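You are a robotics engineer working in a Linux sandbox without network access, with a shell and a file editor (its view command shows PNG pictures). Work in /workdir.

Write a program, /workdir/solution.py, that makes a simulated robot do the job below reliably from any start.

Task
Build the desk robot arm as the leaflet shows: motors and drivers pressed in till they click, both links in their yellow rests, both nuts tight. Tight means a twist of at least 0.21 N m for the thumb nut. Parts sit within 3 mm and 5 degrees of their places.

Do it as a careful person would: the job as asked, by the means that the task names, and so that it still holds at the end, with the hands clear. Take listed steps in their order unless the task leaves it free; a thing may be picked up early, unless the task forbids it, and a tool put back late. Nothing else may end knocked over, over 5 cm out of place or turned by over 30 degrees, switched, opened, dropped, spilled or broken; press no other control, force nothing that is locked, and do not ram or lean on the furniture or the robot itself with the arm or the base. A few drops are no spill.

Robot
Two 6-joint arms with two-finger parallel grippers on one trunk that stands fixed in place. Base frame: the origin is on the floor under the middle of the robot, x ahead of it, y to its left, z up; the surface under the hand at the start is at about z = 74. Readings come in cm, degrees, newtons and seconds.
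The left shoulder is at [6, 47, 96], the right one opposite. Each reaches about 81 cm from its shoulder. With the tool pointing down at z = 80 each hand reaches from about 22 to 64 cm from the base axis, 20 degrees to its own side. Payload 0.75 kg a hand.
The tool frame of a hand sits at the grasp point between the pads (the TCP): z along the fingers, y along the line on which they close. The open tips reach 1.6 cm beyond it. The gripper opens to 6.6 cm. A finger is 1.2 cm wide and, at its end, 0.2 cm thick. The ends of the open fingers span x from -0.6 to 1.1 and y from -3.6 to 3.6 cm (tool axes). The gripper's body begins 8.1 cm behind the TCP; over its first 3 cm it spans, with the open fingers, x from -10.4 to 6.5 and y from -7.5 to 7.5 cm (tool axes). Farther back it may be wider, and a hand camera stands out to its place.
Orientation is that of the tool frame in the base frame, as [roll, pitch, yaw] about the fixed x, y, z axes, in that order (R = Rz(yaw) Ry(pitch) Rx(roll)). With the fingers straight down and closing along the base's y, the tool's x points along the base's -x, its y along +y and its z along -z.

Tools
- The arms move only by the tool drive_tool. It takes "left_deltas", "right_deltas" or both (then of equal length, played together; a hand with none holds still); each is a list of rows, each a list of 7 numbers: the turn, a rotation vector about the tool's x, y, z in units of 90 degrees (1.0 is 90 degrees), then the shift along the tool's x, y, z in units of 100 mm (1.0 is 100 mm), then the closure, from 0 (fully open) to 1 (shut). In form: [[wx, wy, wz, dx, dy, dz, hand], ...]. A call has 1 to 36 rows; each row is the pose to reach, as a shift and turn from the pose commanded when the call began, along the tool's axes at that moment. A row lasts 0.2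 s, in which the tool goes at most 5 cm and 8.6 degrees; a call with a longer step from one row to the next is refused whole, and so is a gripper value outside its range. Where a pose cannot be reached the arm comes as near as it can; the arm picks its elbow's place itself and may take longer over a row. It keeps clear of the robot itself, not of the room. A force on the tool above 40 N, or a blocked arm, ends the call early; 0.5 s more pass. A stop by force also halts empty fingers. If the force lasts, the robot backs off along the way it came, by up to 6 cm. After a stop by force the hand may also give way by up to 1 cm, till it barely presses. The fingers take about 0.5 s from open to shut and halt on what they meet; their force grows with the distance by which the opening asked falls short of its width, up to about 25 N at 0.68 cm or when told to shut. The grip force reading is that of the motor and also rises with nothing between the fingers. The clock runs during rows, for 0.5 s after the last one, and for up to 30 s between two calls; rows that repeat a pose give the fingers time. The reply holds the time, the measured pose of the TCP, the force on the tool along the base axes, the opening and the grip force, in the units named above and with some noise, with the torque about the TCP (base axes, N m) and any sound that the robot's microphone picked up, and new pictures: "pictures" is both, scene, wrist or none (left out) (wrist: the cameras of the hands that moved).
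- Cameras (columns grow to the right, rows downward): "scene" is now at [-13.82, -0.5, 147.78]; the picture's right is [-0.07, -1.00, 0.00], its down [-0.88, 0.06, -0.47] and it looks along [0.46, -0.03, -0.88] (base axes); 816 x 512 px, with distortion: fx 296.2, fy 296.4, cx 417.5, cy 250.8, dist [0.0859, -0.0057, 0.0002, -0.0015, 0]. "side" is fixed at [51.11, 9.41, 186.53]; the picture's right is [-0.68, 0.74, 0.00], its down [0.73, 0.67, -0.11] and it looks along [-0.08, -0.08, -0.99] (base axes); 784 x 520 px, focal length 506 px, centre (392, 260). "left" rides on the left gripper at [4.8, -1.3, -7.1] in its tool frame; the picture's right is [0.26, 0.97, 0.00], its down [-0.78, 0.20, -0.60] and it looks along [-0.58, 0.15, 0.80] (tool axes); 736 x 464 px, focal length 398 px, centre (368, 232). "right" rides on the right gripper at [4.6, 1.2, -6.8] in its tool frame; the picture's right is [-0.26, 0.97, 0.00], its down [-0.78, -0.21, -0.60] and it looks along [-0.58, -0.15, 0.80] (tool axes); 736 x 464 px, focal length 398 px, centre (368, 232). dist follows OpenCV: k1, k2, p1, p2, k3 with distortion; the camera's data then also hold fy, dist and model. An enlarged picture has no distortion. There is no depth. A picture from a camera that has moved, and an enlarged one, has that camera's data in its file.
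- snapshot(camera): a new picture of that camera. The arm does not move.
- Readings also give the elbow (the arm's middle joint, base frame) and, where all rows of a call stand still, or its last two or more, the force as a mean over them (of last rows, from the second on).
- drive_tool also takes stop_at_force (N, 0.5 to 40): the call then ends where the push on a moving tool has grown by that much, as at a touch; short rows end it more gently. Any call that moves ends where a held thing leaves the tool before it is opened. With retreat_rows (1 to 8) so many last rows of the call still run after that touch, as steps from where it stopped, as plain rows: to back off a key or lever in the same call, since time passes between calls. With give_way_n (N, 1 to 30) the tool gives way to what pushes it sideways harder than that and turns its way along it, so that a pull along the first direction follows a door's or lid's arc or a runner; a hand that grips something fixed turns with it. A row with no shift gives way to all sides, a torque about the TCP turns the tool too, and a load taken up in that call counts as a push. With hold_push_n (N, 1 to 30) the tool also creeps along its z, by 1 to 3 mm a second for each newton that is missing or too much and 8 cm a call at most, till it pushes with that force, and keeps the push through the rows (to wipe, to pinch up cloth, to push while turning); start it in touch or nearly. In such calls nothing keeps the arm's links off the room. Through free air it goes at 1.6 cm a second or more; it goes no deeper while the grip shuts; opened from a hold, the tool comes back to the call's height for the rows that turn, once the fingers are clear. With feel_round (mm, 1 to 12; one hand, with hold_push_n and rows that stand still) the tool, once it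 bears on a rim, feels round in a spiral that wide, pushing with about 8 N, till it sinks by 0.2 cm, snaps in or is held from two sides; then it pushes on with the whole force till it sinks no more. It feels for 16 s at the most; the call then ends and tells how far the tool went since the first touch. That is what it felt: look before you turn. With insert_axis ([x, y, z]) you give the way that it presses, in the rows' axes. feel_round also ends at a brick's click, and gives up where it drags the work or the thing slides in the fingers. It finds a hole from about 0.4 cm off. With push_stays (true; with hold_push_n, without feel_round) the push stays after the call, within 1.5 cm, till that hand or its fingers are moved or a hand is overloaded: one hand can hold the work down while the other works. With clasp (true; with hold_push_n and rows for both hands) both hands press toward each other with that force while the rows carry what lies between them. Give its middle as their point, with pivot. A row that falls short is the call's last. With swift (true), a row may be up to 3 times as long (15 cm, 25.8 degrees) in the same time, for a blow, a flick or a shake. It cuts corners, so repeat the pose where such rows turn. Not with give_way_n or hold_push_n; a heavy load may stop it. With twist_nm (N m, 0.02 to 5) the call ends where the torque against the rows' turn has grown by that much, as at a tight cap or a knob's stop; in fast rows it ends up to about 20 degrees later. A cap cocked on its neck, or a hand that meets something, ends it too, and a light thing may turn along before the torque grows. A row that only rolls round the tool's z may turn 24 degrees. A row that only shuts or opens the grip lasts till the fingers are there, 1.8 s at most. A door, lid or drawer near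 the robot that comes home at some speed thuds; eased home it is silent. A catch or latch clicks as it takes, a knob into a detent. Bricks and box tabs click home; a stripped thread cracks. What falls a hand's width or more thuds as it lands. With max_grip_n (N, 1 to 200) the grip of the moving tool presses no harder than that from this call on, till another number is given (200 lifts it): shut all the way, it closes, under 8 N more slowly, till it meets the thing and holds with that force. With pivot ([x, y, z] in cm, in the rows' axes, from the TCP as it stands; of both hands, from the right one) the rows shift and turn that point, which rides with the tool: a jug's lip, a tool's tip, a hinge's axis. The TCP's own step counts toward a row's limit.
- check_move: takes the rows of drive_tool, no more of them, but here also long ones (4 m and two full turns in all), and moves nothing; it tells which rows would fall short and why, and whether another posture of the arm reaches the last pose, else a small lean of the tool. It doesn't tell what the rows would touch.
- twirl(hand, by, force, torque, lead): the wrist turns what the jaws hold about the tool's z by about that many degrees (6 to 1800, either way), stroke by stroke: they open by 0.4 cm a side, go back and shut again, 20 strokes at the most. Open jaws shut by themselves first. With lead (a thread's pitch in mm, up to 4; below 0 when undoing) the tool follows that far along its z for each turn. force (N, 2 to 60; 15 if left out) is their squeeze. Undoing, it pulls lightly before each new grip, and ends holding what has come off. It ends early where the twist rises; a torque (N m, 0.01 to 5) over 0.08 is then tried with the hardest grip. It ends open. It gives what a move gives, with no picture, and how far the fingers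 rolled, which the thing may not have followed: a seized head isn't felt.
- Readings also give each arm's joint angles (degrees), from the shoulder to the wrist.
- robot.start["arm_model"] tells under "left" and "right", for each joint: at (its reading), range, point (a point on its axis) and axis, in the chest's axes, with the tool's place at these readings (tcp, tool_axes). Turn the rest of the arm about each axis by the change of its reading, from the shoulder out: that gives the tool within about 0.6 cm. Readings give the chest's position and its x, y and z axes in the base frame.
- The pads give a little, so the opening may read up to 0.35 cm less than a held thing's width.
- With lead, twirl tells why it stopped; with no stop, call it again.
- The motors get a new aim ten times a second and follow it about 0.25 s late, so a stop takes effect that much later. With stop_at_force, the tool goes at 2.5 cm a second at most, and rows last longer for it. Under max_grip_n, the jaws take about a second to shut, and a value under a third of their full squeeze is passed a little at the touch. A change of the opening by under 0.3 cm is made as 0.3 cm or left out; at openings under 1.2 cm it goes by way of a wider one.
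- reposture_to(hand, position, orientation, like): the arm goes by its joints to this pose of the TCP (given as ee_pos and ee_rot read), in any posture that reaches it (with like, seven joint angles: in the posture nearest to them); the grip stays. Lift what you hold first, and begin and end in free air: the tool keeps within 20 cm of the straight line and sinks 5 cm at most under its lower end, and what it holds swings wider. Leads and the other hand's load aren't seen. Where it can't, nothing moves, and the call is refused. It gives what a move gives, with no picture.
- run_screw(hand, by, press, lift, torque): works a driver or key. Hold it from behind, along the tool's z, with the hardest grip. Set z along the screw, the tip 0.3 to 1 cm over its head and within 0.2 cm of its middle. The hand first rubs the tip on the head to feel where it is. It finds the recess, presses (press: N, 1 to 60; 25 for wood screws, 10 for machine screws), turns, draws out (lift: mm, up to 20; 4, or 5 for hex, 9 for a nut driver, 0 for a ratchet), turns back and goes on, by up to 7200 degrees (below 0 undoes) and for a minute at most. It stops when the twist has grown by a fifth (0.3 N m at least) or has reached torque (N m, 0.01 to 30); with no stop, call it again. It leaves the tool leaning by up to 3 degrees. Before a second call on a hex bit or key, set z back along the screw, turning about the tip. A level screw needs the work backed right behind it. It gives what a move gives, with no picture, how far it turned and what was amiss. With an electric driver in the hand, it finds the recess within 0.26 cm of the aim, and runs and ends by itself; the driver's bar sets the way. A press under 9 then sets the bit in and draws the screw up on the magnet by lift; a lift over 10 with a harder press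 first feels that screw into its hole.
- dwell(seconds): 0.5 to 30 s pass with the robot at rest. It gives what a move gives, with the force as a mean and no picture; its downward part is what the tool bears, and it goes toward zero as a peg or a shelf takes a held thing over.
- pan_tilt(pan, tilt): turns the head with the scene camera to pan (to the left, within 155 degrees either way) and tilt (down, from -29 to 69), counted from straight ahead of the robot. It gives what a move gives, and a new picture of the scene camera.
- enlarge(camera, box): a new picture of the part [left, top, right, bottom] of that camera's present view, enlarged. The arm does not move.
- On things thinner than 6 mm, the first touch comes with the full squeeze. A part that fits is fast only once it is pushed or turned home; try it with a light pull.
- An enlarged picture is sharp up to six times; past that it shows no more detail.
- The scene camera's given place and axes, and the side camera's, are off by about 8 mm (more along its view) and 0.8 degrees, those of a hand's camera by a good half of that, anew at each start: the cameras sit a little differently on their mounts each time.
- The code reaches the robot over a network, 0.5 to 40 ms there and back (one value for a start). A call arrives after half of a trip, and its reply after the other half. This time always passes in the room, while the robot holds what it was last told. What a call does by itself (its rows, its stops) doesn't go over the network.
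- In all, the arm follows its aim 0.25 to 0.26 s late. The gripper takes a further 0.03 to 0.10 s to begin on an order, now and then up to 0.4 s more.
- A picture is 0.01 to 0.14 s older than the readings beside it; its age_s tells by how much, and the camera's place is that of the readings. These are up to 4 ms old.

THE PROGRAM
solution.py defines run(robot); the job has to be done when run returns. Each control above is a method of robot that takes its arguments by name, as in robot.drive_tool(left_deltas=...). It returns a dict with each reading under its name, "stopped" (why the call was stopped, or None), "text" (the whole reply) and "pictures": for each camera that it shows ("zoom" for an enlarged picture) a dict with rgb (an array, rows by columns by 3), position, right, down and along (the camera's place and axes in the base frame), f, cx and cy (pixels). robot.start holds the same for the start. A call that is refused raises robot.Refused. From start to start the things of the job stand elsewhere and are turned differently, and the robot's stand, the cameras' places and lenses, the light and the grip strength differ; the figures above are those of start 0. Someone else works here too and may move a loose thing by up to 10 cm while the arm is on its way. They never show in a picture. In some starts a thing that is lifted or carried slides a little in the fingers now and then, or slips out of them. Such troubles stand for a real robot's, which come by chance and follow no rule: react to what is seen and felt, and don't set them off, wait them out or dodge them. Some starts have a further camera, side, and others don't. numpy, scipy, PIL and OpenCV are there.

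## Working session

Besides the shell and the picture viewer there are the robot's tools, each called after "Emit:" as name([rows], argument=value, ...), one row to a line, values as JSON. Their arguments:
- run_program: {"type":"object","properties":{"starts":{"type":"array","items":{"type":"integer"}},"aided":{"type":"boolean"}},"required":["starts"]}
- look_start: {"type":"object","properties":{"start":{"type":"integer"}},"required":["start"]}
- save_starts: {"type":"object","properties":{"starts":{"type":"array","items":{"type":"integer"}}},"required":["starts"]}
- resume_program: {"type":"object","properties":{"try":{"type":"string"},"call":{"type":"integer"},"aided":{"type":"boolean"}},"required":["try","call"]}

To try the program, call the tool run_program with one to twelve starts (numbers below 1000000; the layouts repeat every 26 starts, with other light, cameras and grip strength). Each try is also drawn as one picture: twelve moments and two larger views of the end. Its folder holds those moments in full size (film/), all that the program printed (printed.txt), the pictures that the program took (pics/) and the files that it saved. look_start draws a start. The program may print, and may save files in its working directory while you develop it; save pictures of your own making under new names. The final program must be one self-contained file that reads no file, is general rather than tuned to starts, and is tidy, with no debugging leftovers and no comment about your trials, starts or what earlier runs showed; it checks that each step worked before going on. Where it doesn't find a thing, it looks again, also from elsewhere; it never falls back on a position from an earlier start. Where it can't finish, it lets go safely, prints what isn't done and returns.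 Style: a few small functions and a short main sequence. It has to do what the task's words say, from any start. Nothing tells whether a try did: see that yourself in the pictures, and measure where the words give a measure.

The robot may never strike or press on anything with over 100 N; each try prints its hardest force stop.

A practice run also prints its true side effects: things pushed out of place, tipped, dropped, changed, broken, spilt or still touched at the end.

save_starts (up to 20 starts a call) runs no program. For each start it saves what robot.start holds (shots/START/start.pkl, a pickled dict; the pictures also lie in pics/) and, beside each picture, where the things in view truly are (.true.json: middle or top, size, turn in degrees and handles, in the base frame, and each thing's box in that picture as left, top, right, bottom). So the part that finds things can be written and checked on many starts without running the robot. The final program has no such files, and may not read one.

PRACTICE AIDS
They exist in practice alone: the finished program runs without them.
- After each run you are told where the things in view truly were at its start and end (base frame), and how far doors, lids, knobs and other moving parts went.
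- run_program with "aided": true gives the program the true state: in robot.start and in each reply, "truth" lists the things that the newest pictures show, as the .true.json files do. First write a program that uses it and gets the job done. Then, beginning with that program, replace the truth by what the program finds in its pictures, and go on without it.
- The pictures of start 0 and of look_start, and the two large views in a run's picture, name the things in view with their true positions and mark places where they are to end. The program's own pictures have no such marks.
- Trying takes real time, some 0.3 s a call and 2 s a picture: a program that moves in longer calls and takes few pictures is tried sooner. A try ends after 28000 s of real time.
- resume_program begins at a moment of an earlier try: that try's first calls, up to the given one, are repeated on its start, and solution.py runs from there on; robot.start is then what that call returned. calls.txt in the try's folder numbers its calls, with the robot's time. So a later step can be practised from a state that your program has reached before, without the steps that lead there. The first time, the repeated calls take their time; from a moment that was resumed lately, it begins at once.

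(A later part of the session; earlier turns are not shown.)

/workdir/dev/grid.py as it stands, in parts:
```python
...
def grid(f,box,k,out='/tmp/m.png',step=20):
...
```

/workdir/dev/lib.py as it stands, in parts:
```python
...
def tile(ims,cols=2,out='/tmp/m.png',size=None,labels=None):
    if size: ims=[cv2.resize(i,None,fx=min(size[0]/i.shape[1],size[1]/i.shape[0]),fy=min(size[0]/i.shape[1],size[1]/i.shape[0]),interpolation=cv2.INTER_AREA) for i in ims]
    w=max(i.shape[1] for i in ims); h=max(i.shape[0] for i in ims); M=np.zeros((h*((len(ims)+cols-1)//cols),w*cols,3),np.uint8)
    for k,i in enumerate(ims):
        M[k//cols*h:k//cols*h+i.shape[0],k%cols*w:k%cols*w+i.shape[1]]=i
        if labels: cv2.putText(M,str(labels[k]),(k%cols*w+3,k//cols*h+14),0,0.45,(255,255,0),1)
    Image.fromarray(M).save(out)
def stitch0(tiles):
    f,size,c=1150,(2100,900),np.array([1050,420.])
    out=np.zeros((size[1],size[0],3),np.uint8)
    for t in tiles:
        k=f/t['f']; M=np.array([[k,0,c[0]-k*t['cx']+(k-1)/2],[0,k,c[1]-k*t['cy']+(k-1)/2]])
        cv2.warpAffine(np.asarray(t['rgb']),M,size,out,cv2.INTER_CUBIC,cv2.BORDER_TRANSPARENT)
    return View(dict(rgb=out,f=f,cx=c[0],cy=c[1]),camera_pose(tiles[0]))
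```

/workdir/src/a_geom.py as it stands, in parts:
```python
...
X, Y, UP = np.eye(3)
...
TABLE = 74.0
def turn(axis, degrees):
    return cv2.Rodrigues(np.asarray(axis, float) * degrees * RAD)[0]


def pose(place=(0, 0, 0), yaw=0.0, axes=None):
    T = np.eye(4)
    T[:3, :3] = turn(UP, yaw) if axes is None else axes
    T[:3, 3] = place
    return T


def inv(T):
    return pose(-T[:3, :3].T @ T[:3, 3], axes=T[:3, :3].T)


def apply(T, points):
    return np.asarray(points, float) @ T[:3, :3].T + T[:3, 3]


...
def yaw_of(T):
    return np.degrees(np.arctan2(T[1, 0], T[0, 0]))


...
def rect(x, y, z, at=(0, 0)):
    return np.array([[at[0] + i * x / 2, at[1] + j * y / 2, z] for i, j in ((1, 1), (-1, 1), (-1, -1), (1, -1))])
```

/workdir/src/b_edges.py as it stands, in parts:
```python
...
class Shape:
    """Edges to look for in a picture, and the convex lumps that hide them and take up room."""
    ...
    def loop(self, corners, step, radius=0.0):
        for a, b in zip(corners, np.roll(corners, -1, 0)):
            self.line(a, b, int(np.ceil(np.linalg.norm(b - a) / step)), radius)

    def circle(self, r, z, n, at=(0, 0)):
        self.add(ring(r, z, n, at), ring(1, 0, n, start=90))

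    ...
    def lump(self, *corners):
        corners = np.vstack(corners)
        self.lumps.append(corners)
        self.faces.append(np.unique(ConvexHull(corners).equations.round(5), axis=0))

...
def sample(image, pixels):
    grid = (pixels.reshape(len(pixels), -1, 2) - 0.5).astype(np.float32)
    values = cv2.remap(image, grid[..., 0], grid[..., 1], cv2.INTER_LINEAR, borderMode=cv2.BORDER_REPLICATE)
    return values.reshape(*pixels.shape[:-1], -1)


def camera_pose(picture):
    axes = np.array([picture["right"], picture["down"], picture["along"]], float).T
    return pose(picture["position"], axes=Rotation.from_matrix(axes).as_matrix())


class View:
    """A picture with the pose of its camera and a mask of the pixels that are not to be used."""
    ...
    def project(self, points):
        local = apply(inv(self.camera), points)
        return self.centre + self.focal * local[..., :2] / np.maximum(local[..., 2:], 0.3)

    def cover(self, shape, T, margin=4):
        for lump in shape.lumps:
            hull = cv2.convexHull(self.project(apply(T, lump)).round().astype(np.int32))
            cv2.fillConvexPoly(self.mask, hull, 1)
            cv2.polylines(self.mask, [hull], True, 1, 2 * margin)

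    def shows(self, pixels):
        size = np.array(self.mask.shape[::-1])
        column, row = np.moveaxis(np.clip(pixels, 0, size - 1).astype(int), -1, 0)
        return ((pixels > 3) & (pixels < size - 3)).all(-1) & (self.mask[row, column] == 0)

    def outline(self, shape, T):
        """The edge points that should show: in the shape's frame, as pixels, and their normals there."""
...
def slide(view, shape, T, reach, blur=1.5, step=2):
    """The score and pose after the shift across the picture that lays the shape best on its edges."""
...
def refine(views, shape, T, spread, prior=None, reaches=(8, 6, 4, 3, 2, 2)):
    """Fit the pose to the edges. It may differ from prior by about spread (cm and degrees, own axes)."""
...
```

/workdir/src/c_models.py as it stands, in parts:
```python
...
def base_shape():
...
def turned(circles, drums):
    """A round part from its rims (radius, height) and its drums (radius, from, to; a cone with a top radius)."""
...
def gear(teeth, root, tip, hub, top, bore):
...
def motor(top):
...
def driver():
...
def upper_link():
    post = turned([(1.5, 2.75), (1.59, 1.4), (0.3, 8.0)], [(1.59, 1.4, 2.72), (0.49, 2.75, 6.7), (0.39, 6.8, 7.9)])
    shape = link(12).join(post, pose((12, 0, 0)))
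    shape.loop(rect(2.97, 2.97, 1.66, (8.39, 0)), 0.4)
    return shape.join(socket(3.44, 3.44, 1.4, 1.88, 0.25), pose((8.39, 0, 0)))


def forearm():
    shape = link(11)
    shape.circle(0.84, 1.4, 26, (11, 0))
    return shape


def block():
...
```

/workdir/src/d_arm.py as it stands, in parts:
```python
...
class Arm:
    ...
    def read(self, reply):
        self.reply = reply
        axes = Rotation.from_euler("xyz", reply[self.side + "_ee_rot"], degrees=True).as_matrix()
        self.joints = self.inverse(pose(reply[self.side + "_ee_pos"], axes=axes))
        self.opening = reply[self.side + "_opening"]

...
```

View /tmp/m.png

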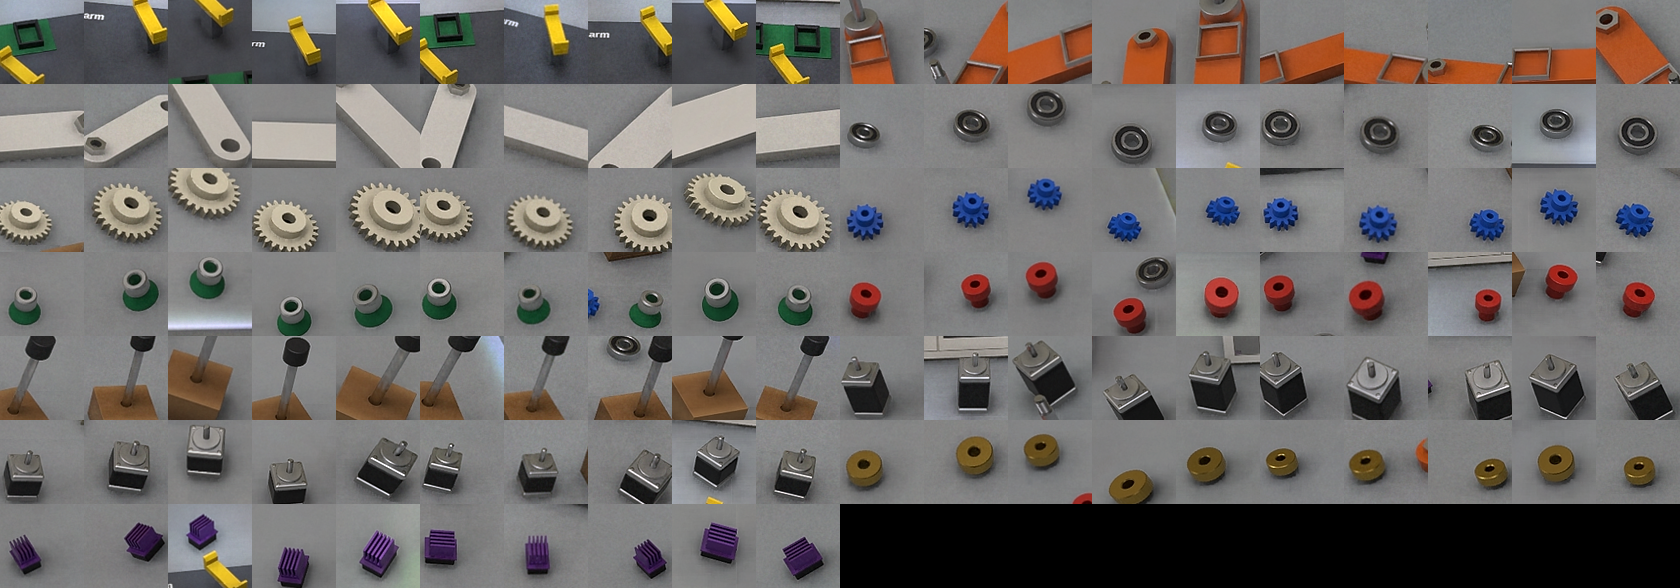

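```bash
cd /workdir; cat > /tmp/t.py <<'E'
exec(open('/workdir/dev/lib.py').read())
M=np.asarray(Image.open('/tmp/m.png')).astype(np.float32)
names='base upper fore bearing large small cup bush rod tall short nut driver'.split()
for i,n in enumerate(names):
    r,c=divmod(i*10,20); P=M[r*84:r*84+84,c*84:c*84+840].reshape(-1,3)
    P=P[np.abs(P-128).max(1)>18]
    _,l,C=cv2.kmeans(P,4,None,(3,20,1),2,cv2.KMEANS_PP_CENTERS)
    print(n,[( (C[k]/128).round(2).tolist(),round((l==k).mean(),2)) for k in np.argsort(-np.bincount(l.ravel()))])
E
python3 /tmp/t.py | sed 's/np.float64//g; s/0000[0-9]*//g; s/9999[0-9]*/9/g'; python3 - <<'E'
import pickle
D=pickle.load(open('/workdir/runs/018_start107/survey.pkl','rb'))
for t in D['truth'][:3]: print(t)
E
```

```text
base [([0.579, 0.6, 0.61], (0.62)), ([0.34, 0.439, 0.349], (0.16)), ([1.25, 1.29, 1.37], (0.15)), ([1.759, 1.47, 0.34], (0.08))]
upper [([1.34, 0.62, 0.27], (0.56)), ([0.72, 0.37, 0.219], (0.16)), ([0.759, 0.68, 0.649], (0.16)), ([0.98, 0.879, 0.829], (0.11))]
fore [([1.5, 1.45, 1.389], (0.69)), ([0.8, 0.79, 0.779], (0.17)), ([0.62, 0.61, 0.589], (0.11)), ([1.289, 1.25, 1.21], (0.03))]
bearing [([1.19, 1.21, 1.25], (0.4)), ([0.769, 0.769, 0.769], (0.23)), ([0.55, 0.55, 0.54], (0.21)), ([0.27, 0.27, 0.259], (0.16))]
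large [([1.549, 1.47, 1.29], (0.32)), ([0.85, 0.81, 0.73], (0.27)), ([1.32, 1.25, 1.1], (0.24)), ([0.529, 0.49, 0.409], (0.17))]
small [([0.3, 0.56, 1.149], (0.35)), ([0.15, 0.3, 0.639], (0.32)), ([0.759, 0.779, 0.819], (0.28)), ([1.059, 1.1, 1.179], (0.05))]
cup [([0.2, 0.449, 0.3], (0.44)), ([0.73, 0.75, 0.75], (0.39)), ([1.25, 1.269, 1.269], (0.12)), ([1.57, 1.6, 1.759], (0.05))]
bush [([0.75, 0.72, 0.72], (0.37)), ([0.519, 0.219, 0.209], (0.23)), ([1.22, 0.36, 0.3], (0.2)), ([1.159, 1.169, 1.169], (0.19))]
rod [([0.819, 0.579, 0.37], (0.57)), ([0.81, 0.75, 0.69], (0.21)), ([0.31, 0.27, 0.23], (0.17)), ([1.19, 1.269, 1.379], (0.05))]
tall [([0.8, 0.8, 0.779], (0.37)), ([0.189, 0.189, 0.189], (0.31)), ([0.579, 0.579, 0.569], (0.2)), ([1.269, 1.259, 1.25], (0.13))]
short [([0.73, 0.73, 0.709], (0.62)), ([0.239, 0.23, 0.23], (0.27)), ([1.23, 1.22, 1.2], (0.09)), ([1.74, 1.72, 1.74], (0.02))]
nut [([0.86, 0.639, 0.259], (0.32)), ([0.8, 0.79, 0.769], (0.31)), ([0.629, 0.529, 0.31], (0.29)), ([0.27, 0.2, 0.109], (0.08))]
driver [([0.709, 0.649, 0.75], (0.35)), ([0.33, 0.189, 0.439], (0.33)), ([1.169, 1.21, 1.24], (0.29)), ([1.72, 1.44, 0.36], (0.02))]
{'name': 'arm base', 'centre': [52.8, 2.5, 78.7], 'size': [30.0, 14.0, 9.4], 'yaw': -84.0, 'tilt': 0, 'foot_top_z': [74.0, 83.4]}
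{'name': 'upper arm link', 'centre': [36.5, 43.1, 78.0], 'size': [15.6, 3.6, 8.0], 'yaw': -66.0, 'tilt': 0, 'foot_top_z': [74.0, 82.0]}
{'name': 'forearm link', 'centre': [63.4, -28.0, 75.0], 'size': [14.6, 3.6, 2.1], 'yaw': -166.0, 'tilt': 0, 'foot_top_z': [74.0, 76.1]}
```

```bash
cd /workdir; cat >> src/c_models.py <<'E'


def slab(x, y, z):
    shape = Shape()
    shape.lump(rect(x, y, 0), rect(x, y, z))
    return shape


def leaflet():
    """The leaflet, leaning back from the middle of its foot."""
    shape, slope = Shape(), pose(axes=turn(Y, -60))
    shape.loop(apply(slope, rect(30, 42.3, 0.2, (15, 0))), 0.6)
    shape.lump(apply(slope, rect(7, 42.3, 0, (3.5, 0))), apply(slope, rect(7, 42.3, 0.3, (3.5, 0))))
    for x in np.arange(8.5, 30, 3):
        shape.lump(apply(slope, rect(3, 42.2, 0, (x, 0))), apply(slope, rect(3, 42.2, 0.3, (x, 0))))
    return shape


def hand_body():
    shape = Shape()
    for x, y, at, near, far in ((7, 16, 0, -7.7, -13), (9, 10, 0, -13, -24), (4.4, 6.4, 5, -6, -12.5), (8, 8, -6.9, -8.1, -17.5)):
        shape.lump(rect(x, y, near, (at, 0)), rect(x, y, far, (at, 0)))
    return shape


# Hue, saturation and brightness, from and to, in a picture in which the table is a grey of brightness 1.
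WHITE, DARK = ((-30, 0, 1.14), (330, 0.28, 9)), ((-30, 0, 0), (330, 0.35, 0.68))
RED, ORANGE, WOOD, BRASS, GREEN, BLUE, PURPLE = (((low, 0.35, 0.15), (high, 1, 9)) for low, high in
                                                 ((-15, 11), (11, 28), (20, 35), (32, 55), (110, 175), (200, 240), (255, 300)))

# period: the turn after which a thing looks the same. grips: frames between the fingertips, which close along y.
Kind = namedtuple("Kind", "name shape colour period width grips", defaults=(0, ()))


def grips(height, x=0.0, yaws=(0,)):
    return [pose((x, 0, height), yaw) for yaw in yaws]


BASE = Kind("base", base_shape(), DARK, 360)
LEAFLET = Kind("leaflet", leaflet(), WHITE, 360)
BLOCK = Kind("block", block(), WOOD, 90)
UPPER_LINK = Kind("upper link", upper_link(), ORANGE, 360, 3.56, grips(0.35, 1.2, (0, 180)))
FOREARM = Kind("forearm link", forearm(), WHITE, 360, 3.56, grips(0.35, 1.5, (0, 180)))
LARGE_GEAR = Kind("large gear", gear(24, 2.15, 2.6, 1.39, 1.8, 0.58), WHITE, 15, 2.78, grips(1.0))
SMALL_GEAR = Kind("small gear", gear(12, 0.95, 1.4, 0.69, 1.7, 0.28), BLUE, 30, 1.38, grips(1.0))
TALL_MOTOR = Kind("tall motor", motor(4.6), DARK, 90, 2.8, grips(2.6))
SHORT_MOTOR = Kind("short motor", motor(3.2), DARK, 90, 2.8, grips(1.6))
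DRIVER = Kind("driver", driver(), PURPLE, 180, 1.8, grips(1.25, 0, (0,)))
BEARING = Kind("bearing", turned([(1.24, 0.9), (0.78, 0.9), (0.54, 0.86), (1.48, 0.84), (1.48, 0.06)],
                                 [(1.48, 0.05, 0.88)]), DARK, 15, 2.96, grips(0.3))
CUP = Kind("cup", turned([(1.29, 0.03), (0.89, 1.3), (0.88, 2.29), (0.54, 2.4)],
                         [(1.28, 0, 0.85, 0.7), (0.89, 1.3, 2.38)]), GREEN, 15, 1.78, grips(1.55))
BUSH = Kind("bush", turned([(0.77, 0.04), (1.18, 1.43), (1.14, 2.38), (0.47, 2.4)],
                           [(0.79, 0, 1.43), (1.18, 1.43, 2.38)]), RED, 15, 2.36, grips(1.7))
NUT = Kind("nut", turned([(1.41, 0.55), (1.32, 1.6), (0.51, 1.6)], [(0.8, 0, 0.5, 0.8), (1.41, 0.55, 1.55)]), BRASS, 15, 2.8, grips(0.75))
ROD = Kind("rod", turned([(0.98, 10.11), (0.98, 11.59)], [(0.4, 0.1, 10.11), (0.98, 10.11, 11.55)]), DARK, 15, 1.96, grips(10.5))
E
cat > src/f_find.py <<'E'
# ---------------------------------------------------------------- finding things on the table

def overview(robot):
    """The whole table as one sharp view, put together from enlarged pieces of the head camera's picture."""
    whole = robot.pan_tilt(pan=0, tilt=49)["pictures"]["scene"]
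    rgb, focal, centre = np.zeros((900, 2100, 3), np.uint8), 1150, np.array([1050, 420])
    half = whole["f"] * np.array([0.35, 0.22])
    for aim in ((-0.5, -0.13), (0.5, -0.13), (0, -0.13), (-0.6, 0.17), (0.6, 0.17), (0, 0.17)):
        middle = np.clip(whole["f"] * np.array(aim) + (whole["cx"], whole["cy"]), half, whole["rgb"].shape[1::-1] - half)
        piece = robot.enlarge(camera="scene", box=[*map(int, middle - half), *map(int, middle + half)])["pictures"]["zoom"]
        scale = focal / piece["f"]
        shift = centre - scale * np.array([piece["cx"], piece["cy"]]) + (scale - 1) / 2
        cv2.warpAffine(piece["rgb"], np.c_[scale * np.eye(2), shift], (2100, 900), rgb, cv2.INTER_CUBIC, cv2.BORDER_TRANSPARENT)
    return View({"rgb": rgb, "f": focal, "cx": centre[0], "cy": centre[1]}, camera_pose(piece))


def read_table(view):
    """The view's colours relative to the bare table's, and the outline of the table in the view."""
    small = cv2.resize(view.rgb, None, fx=0.1, fy=0.1, interpolation=cv2.INTER_AREA)
    v, u = np.mgrid[-1:1:small.shape[0] * 1j, -1:1:small.shape[1] * 1j]
    terms = np.dstack([u ** i * v ** j for i in range(3) for j in range(3 - i)])
    middle = (abs(u) < 0.45) & (abs(v - 0.15) < 0.3)
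    plain = np.median(small[middle], axis=0)
    for _ in range(8):
        labels = cv2.connectedComponents((abs(small / plain - 1).max(2) < 0.1).astype(np.uint8), connectivity=4)[1]
        bare = labels == 1 + np.bincount(labels[middle], minlength=2)[1:].argmax()
        plain = np.maximum(terms @ np.linalg.lstsq(terms[bare], small[bare], rcond=None)[0], 40).astype(np.float32)
    colours = cv2.cvtColor(view.smooth / cv2.resize(plain, view.mask.shape[::-1]), cv2.COLOR_RGB2HSV)
    colours[..., 0] = (colours[..., 0] + 30) % 360 - 30
    return colours, cv2.convexHull(np.argwhere(bare)[:, ::-1] * 10 + 5)[:, 0]


def on_table(view, pixels):
    rays = np.c_[(pixels - view.centre) / view.focal, np.ones(len(pixels))] @ view.camera[:3, :3].T
    return view.camera[:3, 3] + rays * (TABLE - view.camera[2, 3]) / rays[:, 2:]


def scatter(corners, n, evenness):
    return np.random.default_rng(0).dirichlet(np.full(len(corners), evenness), n) @ corners


def search(view, colours, outline, kind):
    """The best fit of a thing of this kind on the uncovered table, or None."""
    shade = cv2.fillConvexPoly(np.zeros_like(view.mask), outline, 1) * (view.mask == 0) * cv2.inRange(colours, *kind.colour)
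    shade = cv2.blur(shade.astype(np.float32) / 255, (5, 5))
    body = max(kind.shape.lumps, key=lambda lump: np.ptp(lump[:, :2], axis=0).sum())
    middle, size = body.mean(0) * [1, 1, 0], np.ptp(body[:, :2], axis=0).max()
    step = 0.3 + size / 40
    spots = np.mgrid[18:86:step, -72:72:step, TABLE:TABLE + 1].reshape(3, -1).T
    pixels = view.project(spots + body[:, 2].mean() * UP)
    spots = spots[view.shows(pixels) & (cv2.blur(shade, (21, 21))[tuple(np.clip(pixels, 0, (2099, 899)).astype(int).T[::-1])] > 0.12)]
    inside, tries = scatter(body - middle, 60, 2 / len(body)), []
    for yaw in np.arange(0, kind.period, min(kind.period / 3, 12)) if len(spots) else ():
        match = sample(shade, view.project(spots[:, None] + apply(pose(yaw=yaw), inside))).mean((1, 2))
        for _ in range(3):
            best = spots[match.argmax()]
            tries.append((match.max(), pose(best, yaw) @ pose(-middle)))
            match = match * (np.linalg.norm(spots - best, axis=1) > 0.7 * size)
    tries = [(match, slide(view, kind.shape, T, int(8 + size))) for match, T in sorted(tries, key=lambda t: -t[0])[:24] if match > 0.15]
    fits = [(match, refine([view], kind.shape, T, (1, 1, 0.1, 0.3, 0.3, 8), pose((*T[:2, 3], TABLE), yaw_of(T)), (8, 5, 3, 2, 2)))
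            for match, (_, T) in sorted(tries, key=lambda t: -t[0] - 2 * t[1][0])[:8]]
    return max(fits, key=lambda found: found[0] / 2 + found[1].share, default=None)
E
cat > dev/t_find.py <<'E'
exec(open('/workdir/dev/lib.py').read())
NAMES={'arm base':BASE,'upper arm link':UPPER_LINK,'forearm link':FOREARM,'ball bearing':BEARING,'large gear':LARGE_GEAR,'small gear':SMALL_GEAR,'suction cup':CUP,'guide bush':BUSH,'lift rod':BLOCK,'tall motor':TALL_MOTOR,'short motor':SHORT_MOTOR,'thumb nut':NUT,'motor driver':DRIVER}
ims=[]
for f in sorted(glob.glob('runs/018*/survey.pkl')):
    t0=time.time(); D=pickle.load(open(f,'rb')); v=stitch0(D['tiles']); col,out=read_table(v)
    tr={}
    for t in D['truth']: tr.setdefault(NAMES[t['name']].name,[]).append(t)
    I=np.clip(v.rgb,0,255).astype(np.uint8).copy(); cv2.polylines(I,[out],True,(255,255,0),2); s=f[14:17]+' '
    for k in (BASE,LEAFLET,BLOCK,UPPER_LINK,FOREARM,BUSH,CUP,NUT,NUT,DRIVER,DRIVER,SMALL_GEAR,SMALL_GEAR,LARGE_GEAR,LARGE_GEAR,TALL_MOTOR,SHORT_MOTOR,BEARING,BEARING,BEARING,SHORT_MOTOR,LARGE_GEAR,NUT):
        r=search(v,col,out,k)
        if r is None: s+=f'{k.name[:4]} - '; continue
        m,fit=r
        if k is BASE:
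            t=tr['base'][0]; B=pose((*t['centre'][:2],74),t['yaw'])
            ft=refine([v],k.shape,fit.pose,(3,3,1,.8,.8,3),reaches=(3,2,2)); v.camera=B@inv(ft.pose)@v.camera; fit=ft._replace(pose=B)
        c=apply(fit.pose,(6 if k is UPPER_LINK else 5.5 if k is FOREARM else 0,0,0))
        e=min([np.hypot(*(c[:2]-t['centre'][:2])) for t in tr.get(k.name,[])] or [0])
        s+=f'{k.name[:4]} {m*100:.0f}/{fit.share*100:.0f}/{e:.1f} '
        for p in v.outline(k.shape,fit.pose)[1]: cv2.circle(I,(int(p[0]),int(p[1])),1,(0,255,255),-1)
        v.cover(k.shape,fit.pose,3)
        if k is BLOCK: v.cover(ROD.shape,fit.pose@pose(.4*UP),3)
    print(s,'%.1fs'%(time.time()-t0),on_table(v,out)[:,0].min().round(1)); ims.append(I[:,200:1900])
tile(ims[:6],2,size=(1000,530))
E
python3 dev/t_find.py
```

```text
105 base 85/94/0.0 leaf 70/50/0.0 bloc 100/76/0.3 uppe 87/55/0.0 fore 86/85/0.2 bush 98/91/0.2 cup 80/82/0.1 nut 98/89/0.2 nut 97/86/32.4 driv 96/94/28.2 driv 91/96/0.2 smal 97/93/0.1 smal 95/94/0.1 larg 65/98/0.1 larg 71/94/0.2 tall 85/78/0.2 shor 74/80/0.0 bear 78/91/0.3 bear 78/88/0.2 bear 26/63/42.3 shor - larg - nut -  3.1s 28.0
106 base 85/90/0.0 leaf 86/100/0.0 bloc 100/88/0.1 uppe 85/89/0.2 fore 96/46/49.4 bush 98/92/0.1 cup 75/79/0.3 nut 98/87/0.3 nut 91/91/41.9 driv 97/95/35.6 driv 96/94/0.4 smal 95/94/0.2 smal 97/88/0.3 larg 95/32/50.4 larg 90/33/47.1 tall 88/32/10.3 shor 88/79/28.4 bear 97/44/34.0 bear 92/34/25.3 bear 90/95/0.3 shor 79/57/33.6 larg 92/28/52.4 nut 28/67/44.9  3.6s 23.0
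107 base 84/92/0.0 leaf 66/97/0.0 bloc 99/97/0.1 uppe 86/54/0.4 fore 86/82/0.2 bush 99/91/0.2 cup 75/84/0.1 nut 97/90/51.5 nut 98/83/0.1 driv 95/93/29.7 driv 96/89/0.1 smal 98/94/0.1 smal 95/94/0.2 larg 73/91/0.1 larg 69/90/0.2 tall 75/85/0.2 shor 73/82/0.1 bear 85/92/0.2 bear 84/93/0.2 bear 39/59/21.1 shor - larg - nut -  2.8s 27.6
113 base 80/95/0.0 leaf 71/92/0.0 bloc 100/79/0.3 uppe 83/88/0.1 fore 88/89/0.1 bush 100/98/0.1 cup 76/82/0.1 nut 93/89/69.1 nut 95/80/0.1 driv 97/95/23.7 driv 94/91/0.1 smal 96/94/0.1 smal 97/89/0.2 larg 68/98/0.2 larg 66/93/0.2 tall 88/85/0.1 shor 73/82/0.2 bear 94/94/0.2 bear 79/96/0.1 bear 34/69/21.6 shor 31/0/29.5 larg 17/47/42.0 nut -  3.1s 27.8
114 base 84/42/0.0 leaf 71/66/0.0 bloc 98/99/4.4 uppe 88/85/1.9 fore 94/35/48.8 bush 99/95/1.6 cup 77/75/2.3 nut 94/87/93.6 nut 97/84/3.1 driv 97/93/20.0 driv 95/82/1.2 smal 94/96/2.3 smal 97/88/4.8 larg 98/30/54.8 larg 99/14/55.7 tall 85/87/2.2 shor 97/36/49.8 bear 98/40/13.9 bear 91/35/45.2 bear 93/33/21.7 shor 80/51/43.7 larg 96/38/52.4 nut 26/68/49.3  3.6s 16.1
116 base 88/94/0.0 leaf 77/100/0.0 bloc 99/84/0.3 uppe 88/86/0.2 fore 87/95/0.0 bush 98/95/0.1 cup 77/77/0.1 nut 95/97/0.1 nut 94/85/82.8 driv 97/94/0.2 driv 97/91/6.5 smal 95/95/0.1 smal 95/94/0.1 larg 92/31/34.4 larg 91/31/27.1 tall 85/90/0.1 shor 95/36/37.3 bear 97/45/39.3 bear 95/42/48.9 bear 93/46/39.7 shor 81/50/64.6 larg 91/28/29.7 nut 28/65/37.0  3.6s 28.2
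117 base 85/91/0.0 leaf 73/100/0.0 bloc 100/73/0.3 uppe 85/58/0.6 fore 87/71/0.1 bush 99/96/0.1 cup 80/84/0.1 nut 95/91/62.3 nut 96/89/0.2 driv 93/92/0.2 driv 97/90/28.5 smal 95/94/0.1 smal 95/89/0.4 larg 91/32/28.1 larg 87/31/24.1 tall 83/89/0.1 shor 81/44/66.1 bear 97/49/38.4 bear 97/39/32.2 bear 89/85/0.2 shor 78/53/31.6 larg 80/33/34.1 nut -  3.2s 27.7
120 base 80/52/0.0 leaf 87/52/0.0 bloc 100/87/2.9 uppe 89/74/2.5 fore 86/85/3.6 bush 97/93/1.5 cup 83/92/2.7 nut 94/89/2.9 nut 90/78/70.2 driv 94/94/13.4 driv 95/93/0.9 smal 97/92/2.3 smal 93/92/1.1 larg 84/49/42.7 larg 79/42/39.8 tall 83/86/0.8 shor 86/44/46.4 bear 98/47/32.3 bear 93/35/20.4 bear 92/91/0.9 shor 92/34/47.8 larg 79/38/38.6 nut 31/67/57.2  3.5s 25.2
121 base 82/57/0.0 leaf 69/100/0.0 bloc 99/77/1.6 uppe 90/84/0.6 fore 89/85/1.5 bush 97/88/1.6 cup 72/85/0.8 nut 96/91/0.6 nut 92/85/65.8 driv 97/95/37.5 driv 97/91/0.9 smal 96/92/1.0 smal 97/92/0.9 larg 91/30/47.8 larg 97/26/47.5 tall 84/89/1.0 shor 78/59/14.3 bear 92/41/15.5 bear 90/49/19.8 bear 88/91/0.7 shor 77/61/21.8 larg 88/29/42.9 nut 35/59/45.9  3.3s 21.0
126 base 88/92/0.0 leaf 80/100/0.0 bloc 100/97/0.1 uppe 74/54/0.6 fore 85/85/0.1 bush 98/91/0.1 cup 77/84/0.1 nut 95/93/0.2 nut 94/87/52.9 driv 96/96/0.2 driv 96/93/28.4 smal 96/93/0.1 smal 95/85/0.1 larg 89/34/35.8 larg 85/36/29.0 tall 86/88/0.2 shor 98/43/29.8 bear 97/45/22.4 bear 92/49/18.8 bear 91/44/31.9 shor 72/88/0.1 larg 82/47/53.8 nut 27/67/26.7  3.6s 27.8
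```

View /tmp/m.png

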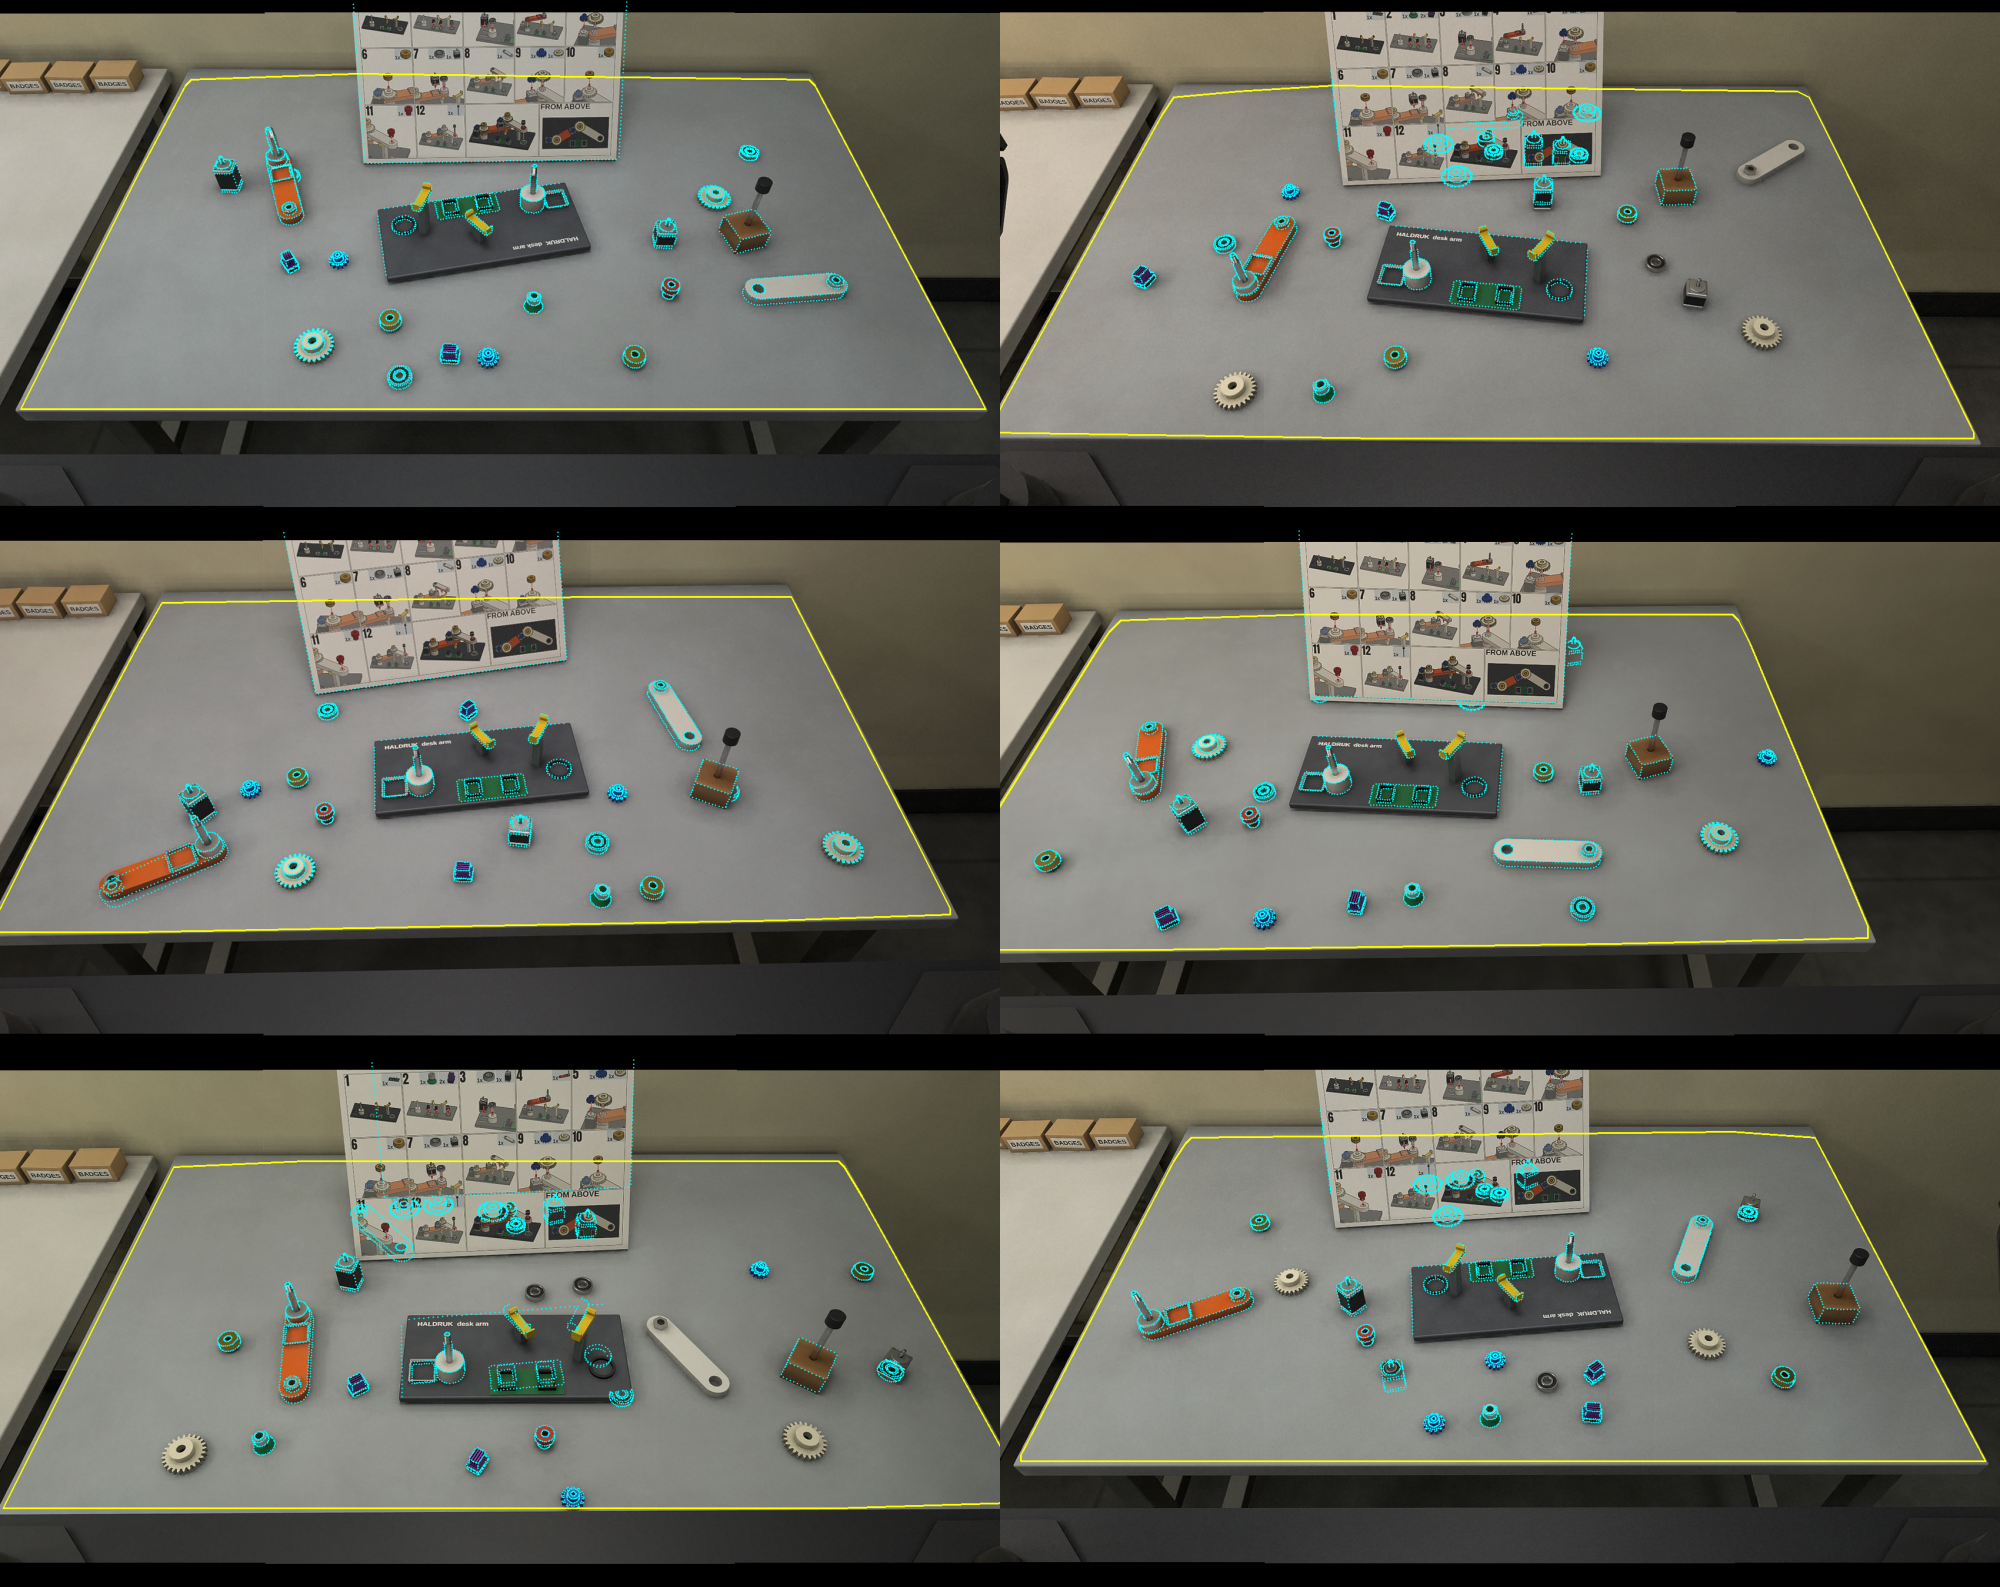

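```bash
cd /workdir; python3 - <<'E'
s=open('src/f_find.py').read()
i=s.index('def search(')
s=s[:i]+'''def likely_places(view, shade, kind):
    """Poses on the table in which the thing would fill a patch of its colour, with their scores."""
    body = max(kind.shape.lumps, key=lambda lump: np.ptp(lump[:, :2], axis=0).sum())
    middle, extent = body.mean(0) * [1, 1, 0], np.ptp(body[:, :2], axis=0)
    inside, rim, step = scatter(body - middle, 60, 2 / len(body)), Shape(), 0.3 + extent.max() / 50
    rim.loop(rect(*(extent + 4 * step), 0), 2 * step)
    spots = np.mgrid[18:86:step, -72:72:step, TABLE:TABLE + 1].reshape(3, -1).T
    spots = spots[sample(cv2.blur(shade, (21, 21)), view.project(spots + body[:, 2].mean() * UP))[:, 0] > 0.12]
    places = []
    for yaw in np.arange(0, kind.period, min(kind.period / 3, 15, 100 / extent.max())) if len(spots) else ():
        T = pose(yaw=yaw)
        front = rim.edges[apply(T, rim.edges[:, 3:6])[:, 1] < 0.3, :3]
        filled, spilt = (sample(shade, view.project(spots[:, None] + apply(T, p))).mean((1, 2)) for p in (inside, front))
        match = filled - 0.6 * spilt
        for _ in range(3):
            best = spots[match.argmax()]
            places.append((match.max(), pose(best) @ T @ pose(-middle)))
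            match = match * (np.linalg.norm(spots - best, axis=1) > 0.7 * extent.max())
    return sorted(places, key=lambda place: -place[0])[:24]


def search(view, colours, outline, kind):
    """The pose of the likeliest thing of this kind on the uncovered part of the table, or None."""
    shade = cv2.fillConvexPoly(np.zeros_like(view.mask), outline, 1) * (view.mask == 0) * cv2.inRange(colours, *kind.colour)
    places = likely_places(view, cv2.blur(shade.astype(np.float32) / 255, (5, 5)), kind)
    places = [(match, *slide(view, kind.shape, T, 10)) for match, T in places if match > 0.3]
    fits = [(match, refine([view], kind.shape, T, (1, 1, 0.1, 0.3, 0.3, 8), pose((*T[:2, 3], TABLE), yaw_of(T)), (8, 5, 3, 2, 2)))
            for match, _, T in sorted(places, key=lambda place: -place[0] - 2 * place[1])[:8]]
    return max(fits, key=lambda found: found[0] / 2 + found[1].share, default=None)
'''
open('src/f_find.py','w').write(s)
E
python3 dev/t_find.py
```

```text
Traceback (most recent call last):
  File "/workdir/dev/t_find.py", line 10, in <module>
    r=search(v,col,out,k)
  File "/workdir/src/f_find.py", line 66, in search
    places = likely_places(view, cv2.blur(shade.astype(np.float32) / 255, (5, 5)), kind)
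  File "/workdir/src/f_find.py", line 49, in likely_places
    spots = spots[sample(cv2.blur(shade, (21, 21)), view.project(spots + body[:, 2].mean() * UP))[:, 0] > 0.12]
                  ~~~~~~^^^^^^^^^^^^^^^^^^^^^^^^^^^^^^^^^^^^^^^^^^^^^^^^^^^^^^^^^^^^^^^^^^^^^^^^^
  File "/workdir/src/b_edges.py", line 60, in sample
    values = cv2.remap(image, grid[..., 0], grid[..., 1], cv2.INTER_LINEAR, borderMode=cv2.BORDER_REPLICATE)
cv2.error: OpenCV(4.12.0) /io/opencv/modules/imgproc/src/imgwarp.cpp:1713: error: (-215:Assertion failed) dst.cols < SHRT_MAX && dst.rows < SHRT_MAX && src.cols < SHRT_MAX && src.rows < SHRT_MAX in function 'remap'
```

```bash
cd /workdir; python3 - <<'E'
s=open('src/b_edges.py').read()
s=s.replace('''    values = cv2.remap(image, grid[..., 0], grid[..., 1], cv2.INTER_LINEAR, borderMode=cv2.BORDER_REPLICATE)
    return values.reshape(*pixels.shape[:-1], -1)''','''    values = [cv2.remap(image, rows, None, cv2.INTER_LINEAR, borderMode=cv2.BORDER_REPLICATE)
              for rows in np.array_split(grid, len(grid) // 30000 + 1)]
    return np.concatenate(values).reshape(*pixels.shape[:-1], -1)''')
open('src/b_edges.py','w').write(s)
E
python3 dev/t_find.py
```

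```text
105 base 87/94/0.0 leaf 72/46/0.0 bloc 97/75/0.3 uppe 91/90/0.1 fore 85/86/0.2 bush 94/92/0.2 cup 77/83/0.1 nut 98/89/0.2 nut 97/86/32.4 driv 96/94/28.2 driv 92/96/0.2 smal 97/94/0.1 smal 97/93/0.1 larg 71/94/0.2 larg 68/37/21.2 tall 75/80/0.2 shor 81/41/27.1 bear 88/46/27.2 bear 80/92/0.3 bear 77/89/0.2 shor 82/29/28.2 larg 70/32/38.7 nut 36/51/49.3  4.1s 28.0
106 base 86/90/0.0 leaf 72/38/0.0 bloc 95/87/0.1 uppe 82/89/0.2 fore 87/82/0.4 bush 99/92/0.1 cup 75/80/0.3 nut 98/87/0.3 nut 91/91/41.9 driv 97/95/35.6 driv 97/94/0.4 smal 97/94/0.2 smal 97/88/0.3 larg 69/95/0.4 larg 66/91/0.3 tall 74/81/0.2 shor 67/79/0.3 bear 90/95/0.3 bear 90/90/0.3 bear 34/29/23.1 shor - larg 57/40/39.9 nut -  3.6s 23.0
107 base 87/92/0.0 leaf 69/100/0.0 bloc 100/97/0.1 uppe 88/84/0.3 fore 86/82/0.2 bush 98/91/0.2 cup 76/84/0.1 nut 98/91/51.5 nut 97/84/0.1 driv 96/93/29.7 driv 96/91/0.1 smal 96/94/0.2 smal 96/94/0.1 larg 72/91/0.1 larg 69/90/0.3 tall 80/53/49.3 shor 73/68/0.4 bear 86/93/0.2 bear 85/92/0.2 bear 88/25/24.0 shor 79/32/43.0 larg 66/31/38.1 nut 35/59/41.3  4.2s 27.6
113 base 82/95/0.0 leaf 68/78/0.0 bloc 98/77/0.3 uppe 77/88/0.1 fore 87/89/0.1 bush 98/98/0.1 cup 76/82/0.1 nut 93/89/69.1 nut 88/80/0.1 driv 97/94/23.8 driv 96/89/0.1 smal 96/94/0.1 smal 97/88/0.2 larg 81/27/46.3 larg 77/33/45.8 tall 88/83/0.1 shor 75/45/46.9 bear 82/95/0.1 bear 87/46/20.5 bear 76/39/42.3 shor 84/43/27.1 larg 72/31/26.3 nut 35/52/69.8  4.2s 27.8
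114 base 84/90/0.0 leaf 67/100/0.0 bloc 99/93/0.3 uppe 89/86/0.0 fore 88/90/0.1 bush 99/97/0.1 cup 77/82/0.1 nut 93/85/0.1 nut 83/85/92.2 driv 96/93/19.1 driv 97/75/0.1 smal 94/95/0.1 smal 96/92/0.2 larg 83/30/53.3 larg 71/86/0.1 tall 84/86/0.2 shor 77/54/53.3 bear 88/97/0.2 bear 86/97/0.2 bear 81/44/13.6 shor 74/83/0.2 larg 68/91/0.2 nut 35/55/51.4  4.6s 22.3
116 base 88/94/0.0 leaf 73/100/0.0 bloc 86/83/0.3 uppe 89/85/0.2 fore 87/95/0.0 bush 99/95/0.1 cup 76/77/0.1 nut 94/97/0.1 nut 88/84/82.8 driv 94/94/0.2 driv 98/91/6.5 smal 97/95/0.1 smal 94/94/0.1 larg 69/33/20.3 larg 79/30/20.8 tall 85/89/0.1 shor 78/49/64.4 bear 94/43/48.9 bear 83/46/39.3 bear 78/93/0.1 shor 77/55/45.6 larg 66/38/35.6 nut 37/56/48.8  4.3s 28.2
117 base 85/92/0.0 leaf 66/100/0.0 bloc 97/75/0.3 uppe 89/82/0.2 fore 89/90/0.1 bush 100/95/0.1 cup 79/83/0.1 nut 95/91/62.3 nut 96/88/0.2 driv 92/93/0.2 driv 97/89/28.5 smal 96/94/0.1 smal 95/90/0.4 larg 75/33/43.4 larg 72/91/0.1 tall 82/56/0.5 shor 82/42/66.3 bear 88/85/0.2 bear 96/38/32.2 bear 80/45/38.7 shor 74/53/31.7 larg 74/47/43.8 nut 35/46/49.9  4.0s 27.7
120 base 83/92/0.0 leaf 69/46/0.0 bloc 96/81/0.3 uppe 89/88/0.3 fore 88/93/0.1 bush 97/95/0.1 cup 85/90/0.1 nut 95/92/0.3 nut 92/93/71.6 driv 96/93/0.1 driv 95/93/12.9 smal 96/92/0.0 smal 95/90/0.1 larg 67/93/0.1 larg 68/40/45.2 tall 81/84/0.0 shor 79/45/51.4 bear 82/72/27.9 bear 81/90/0.3 bear 82/48/29.4 shor 77/50/47.4 larg 64/42/42.8 nut 37/58/59.4  3.7s 28.0
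121 base 82/91/0.0 leaf 65/100/0.0 bloc 96/79/0.2 uppe 90/85/0.0 fore 89/86/0.1 bush 93/91/0.1 cup 72/84/0.1 nut 96/91/0.0 nut 81/85/65.6 driv 97/96/37.9 driv 96/96/0.2 smal 96/94/0.0 smal 97/94/0.1 larg 75/31/43.5 larg 72/37/46.6 tall 85/89/0.2 shor 72/88/0.2 bear 82/97/0.2 bear 88/92/0.2 bear 79/52/15.8 shor 76/57/18.2 larg 82/26/55.6 nut 37/59/50.5  3.9s 22.7
126 base 87/92/0.0 leaf 70/36/0.0 bloc 99/97/0.1 uppe 86/84/0.2 fore 85/85/0.1 bush 92/91/0.1 cup 79/84/0.1 nut 95/94/0.2 nut 94/86/52.9 driv 96/97/0.2 driv 95/93/28.4 smal 95/93/0.1 smal 97/84/0.1 larg 67/98/0.2 larg 70/95/0.1 tall 86/88/0.2 shor 70/89/0.1 bear 86/95/0.2 bear 76/89/0.1 bear - shor - larg 50/39/28.2 nut -  3.2s 27.8
```

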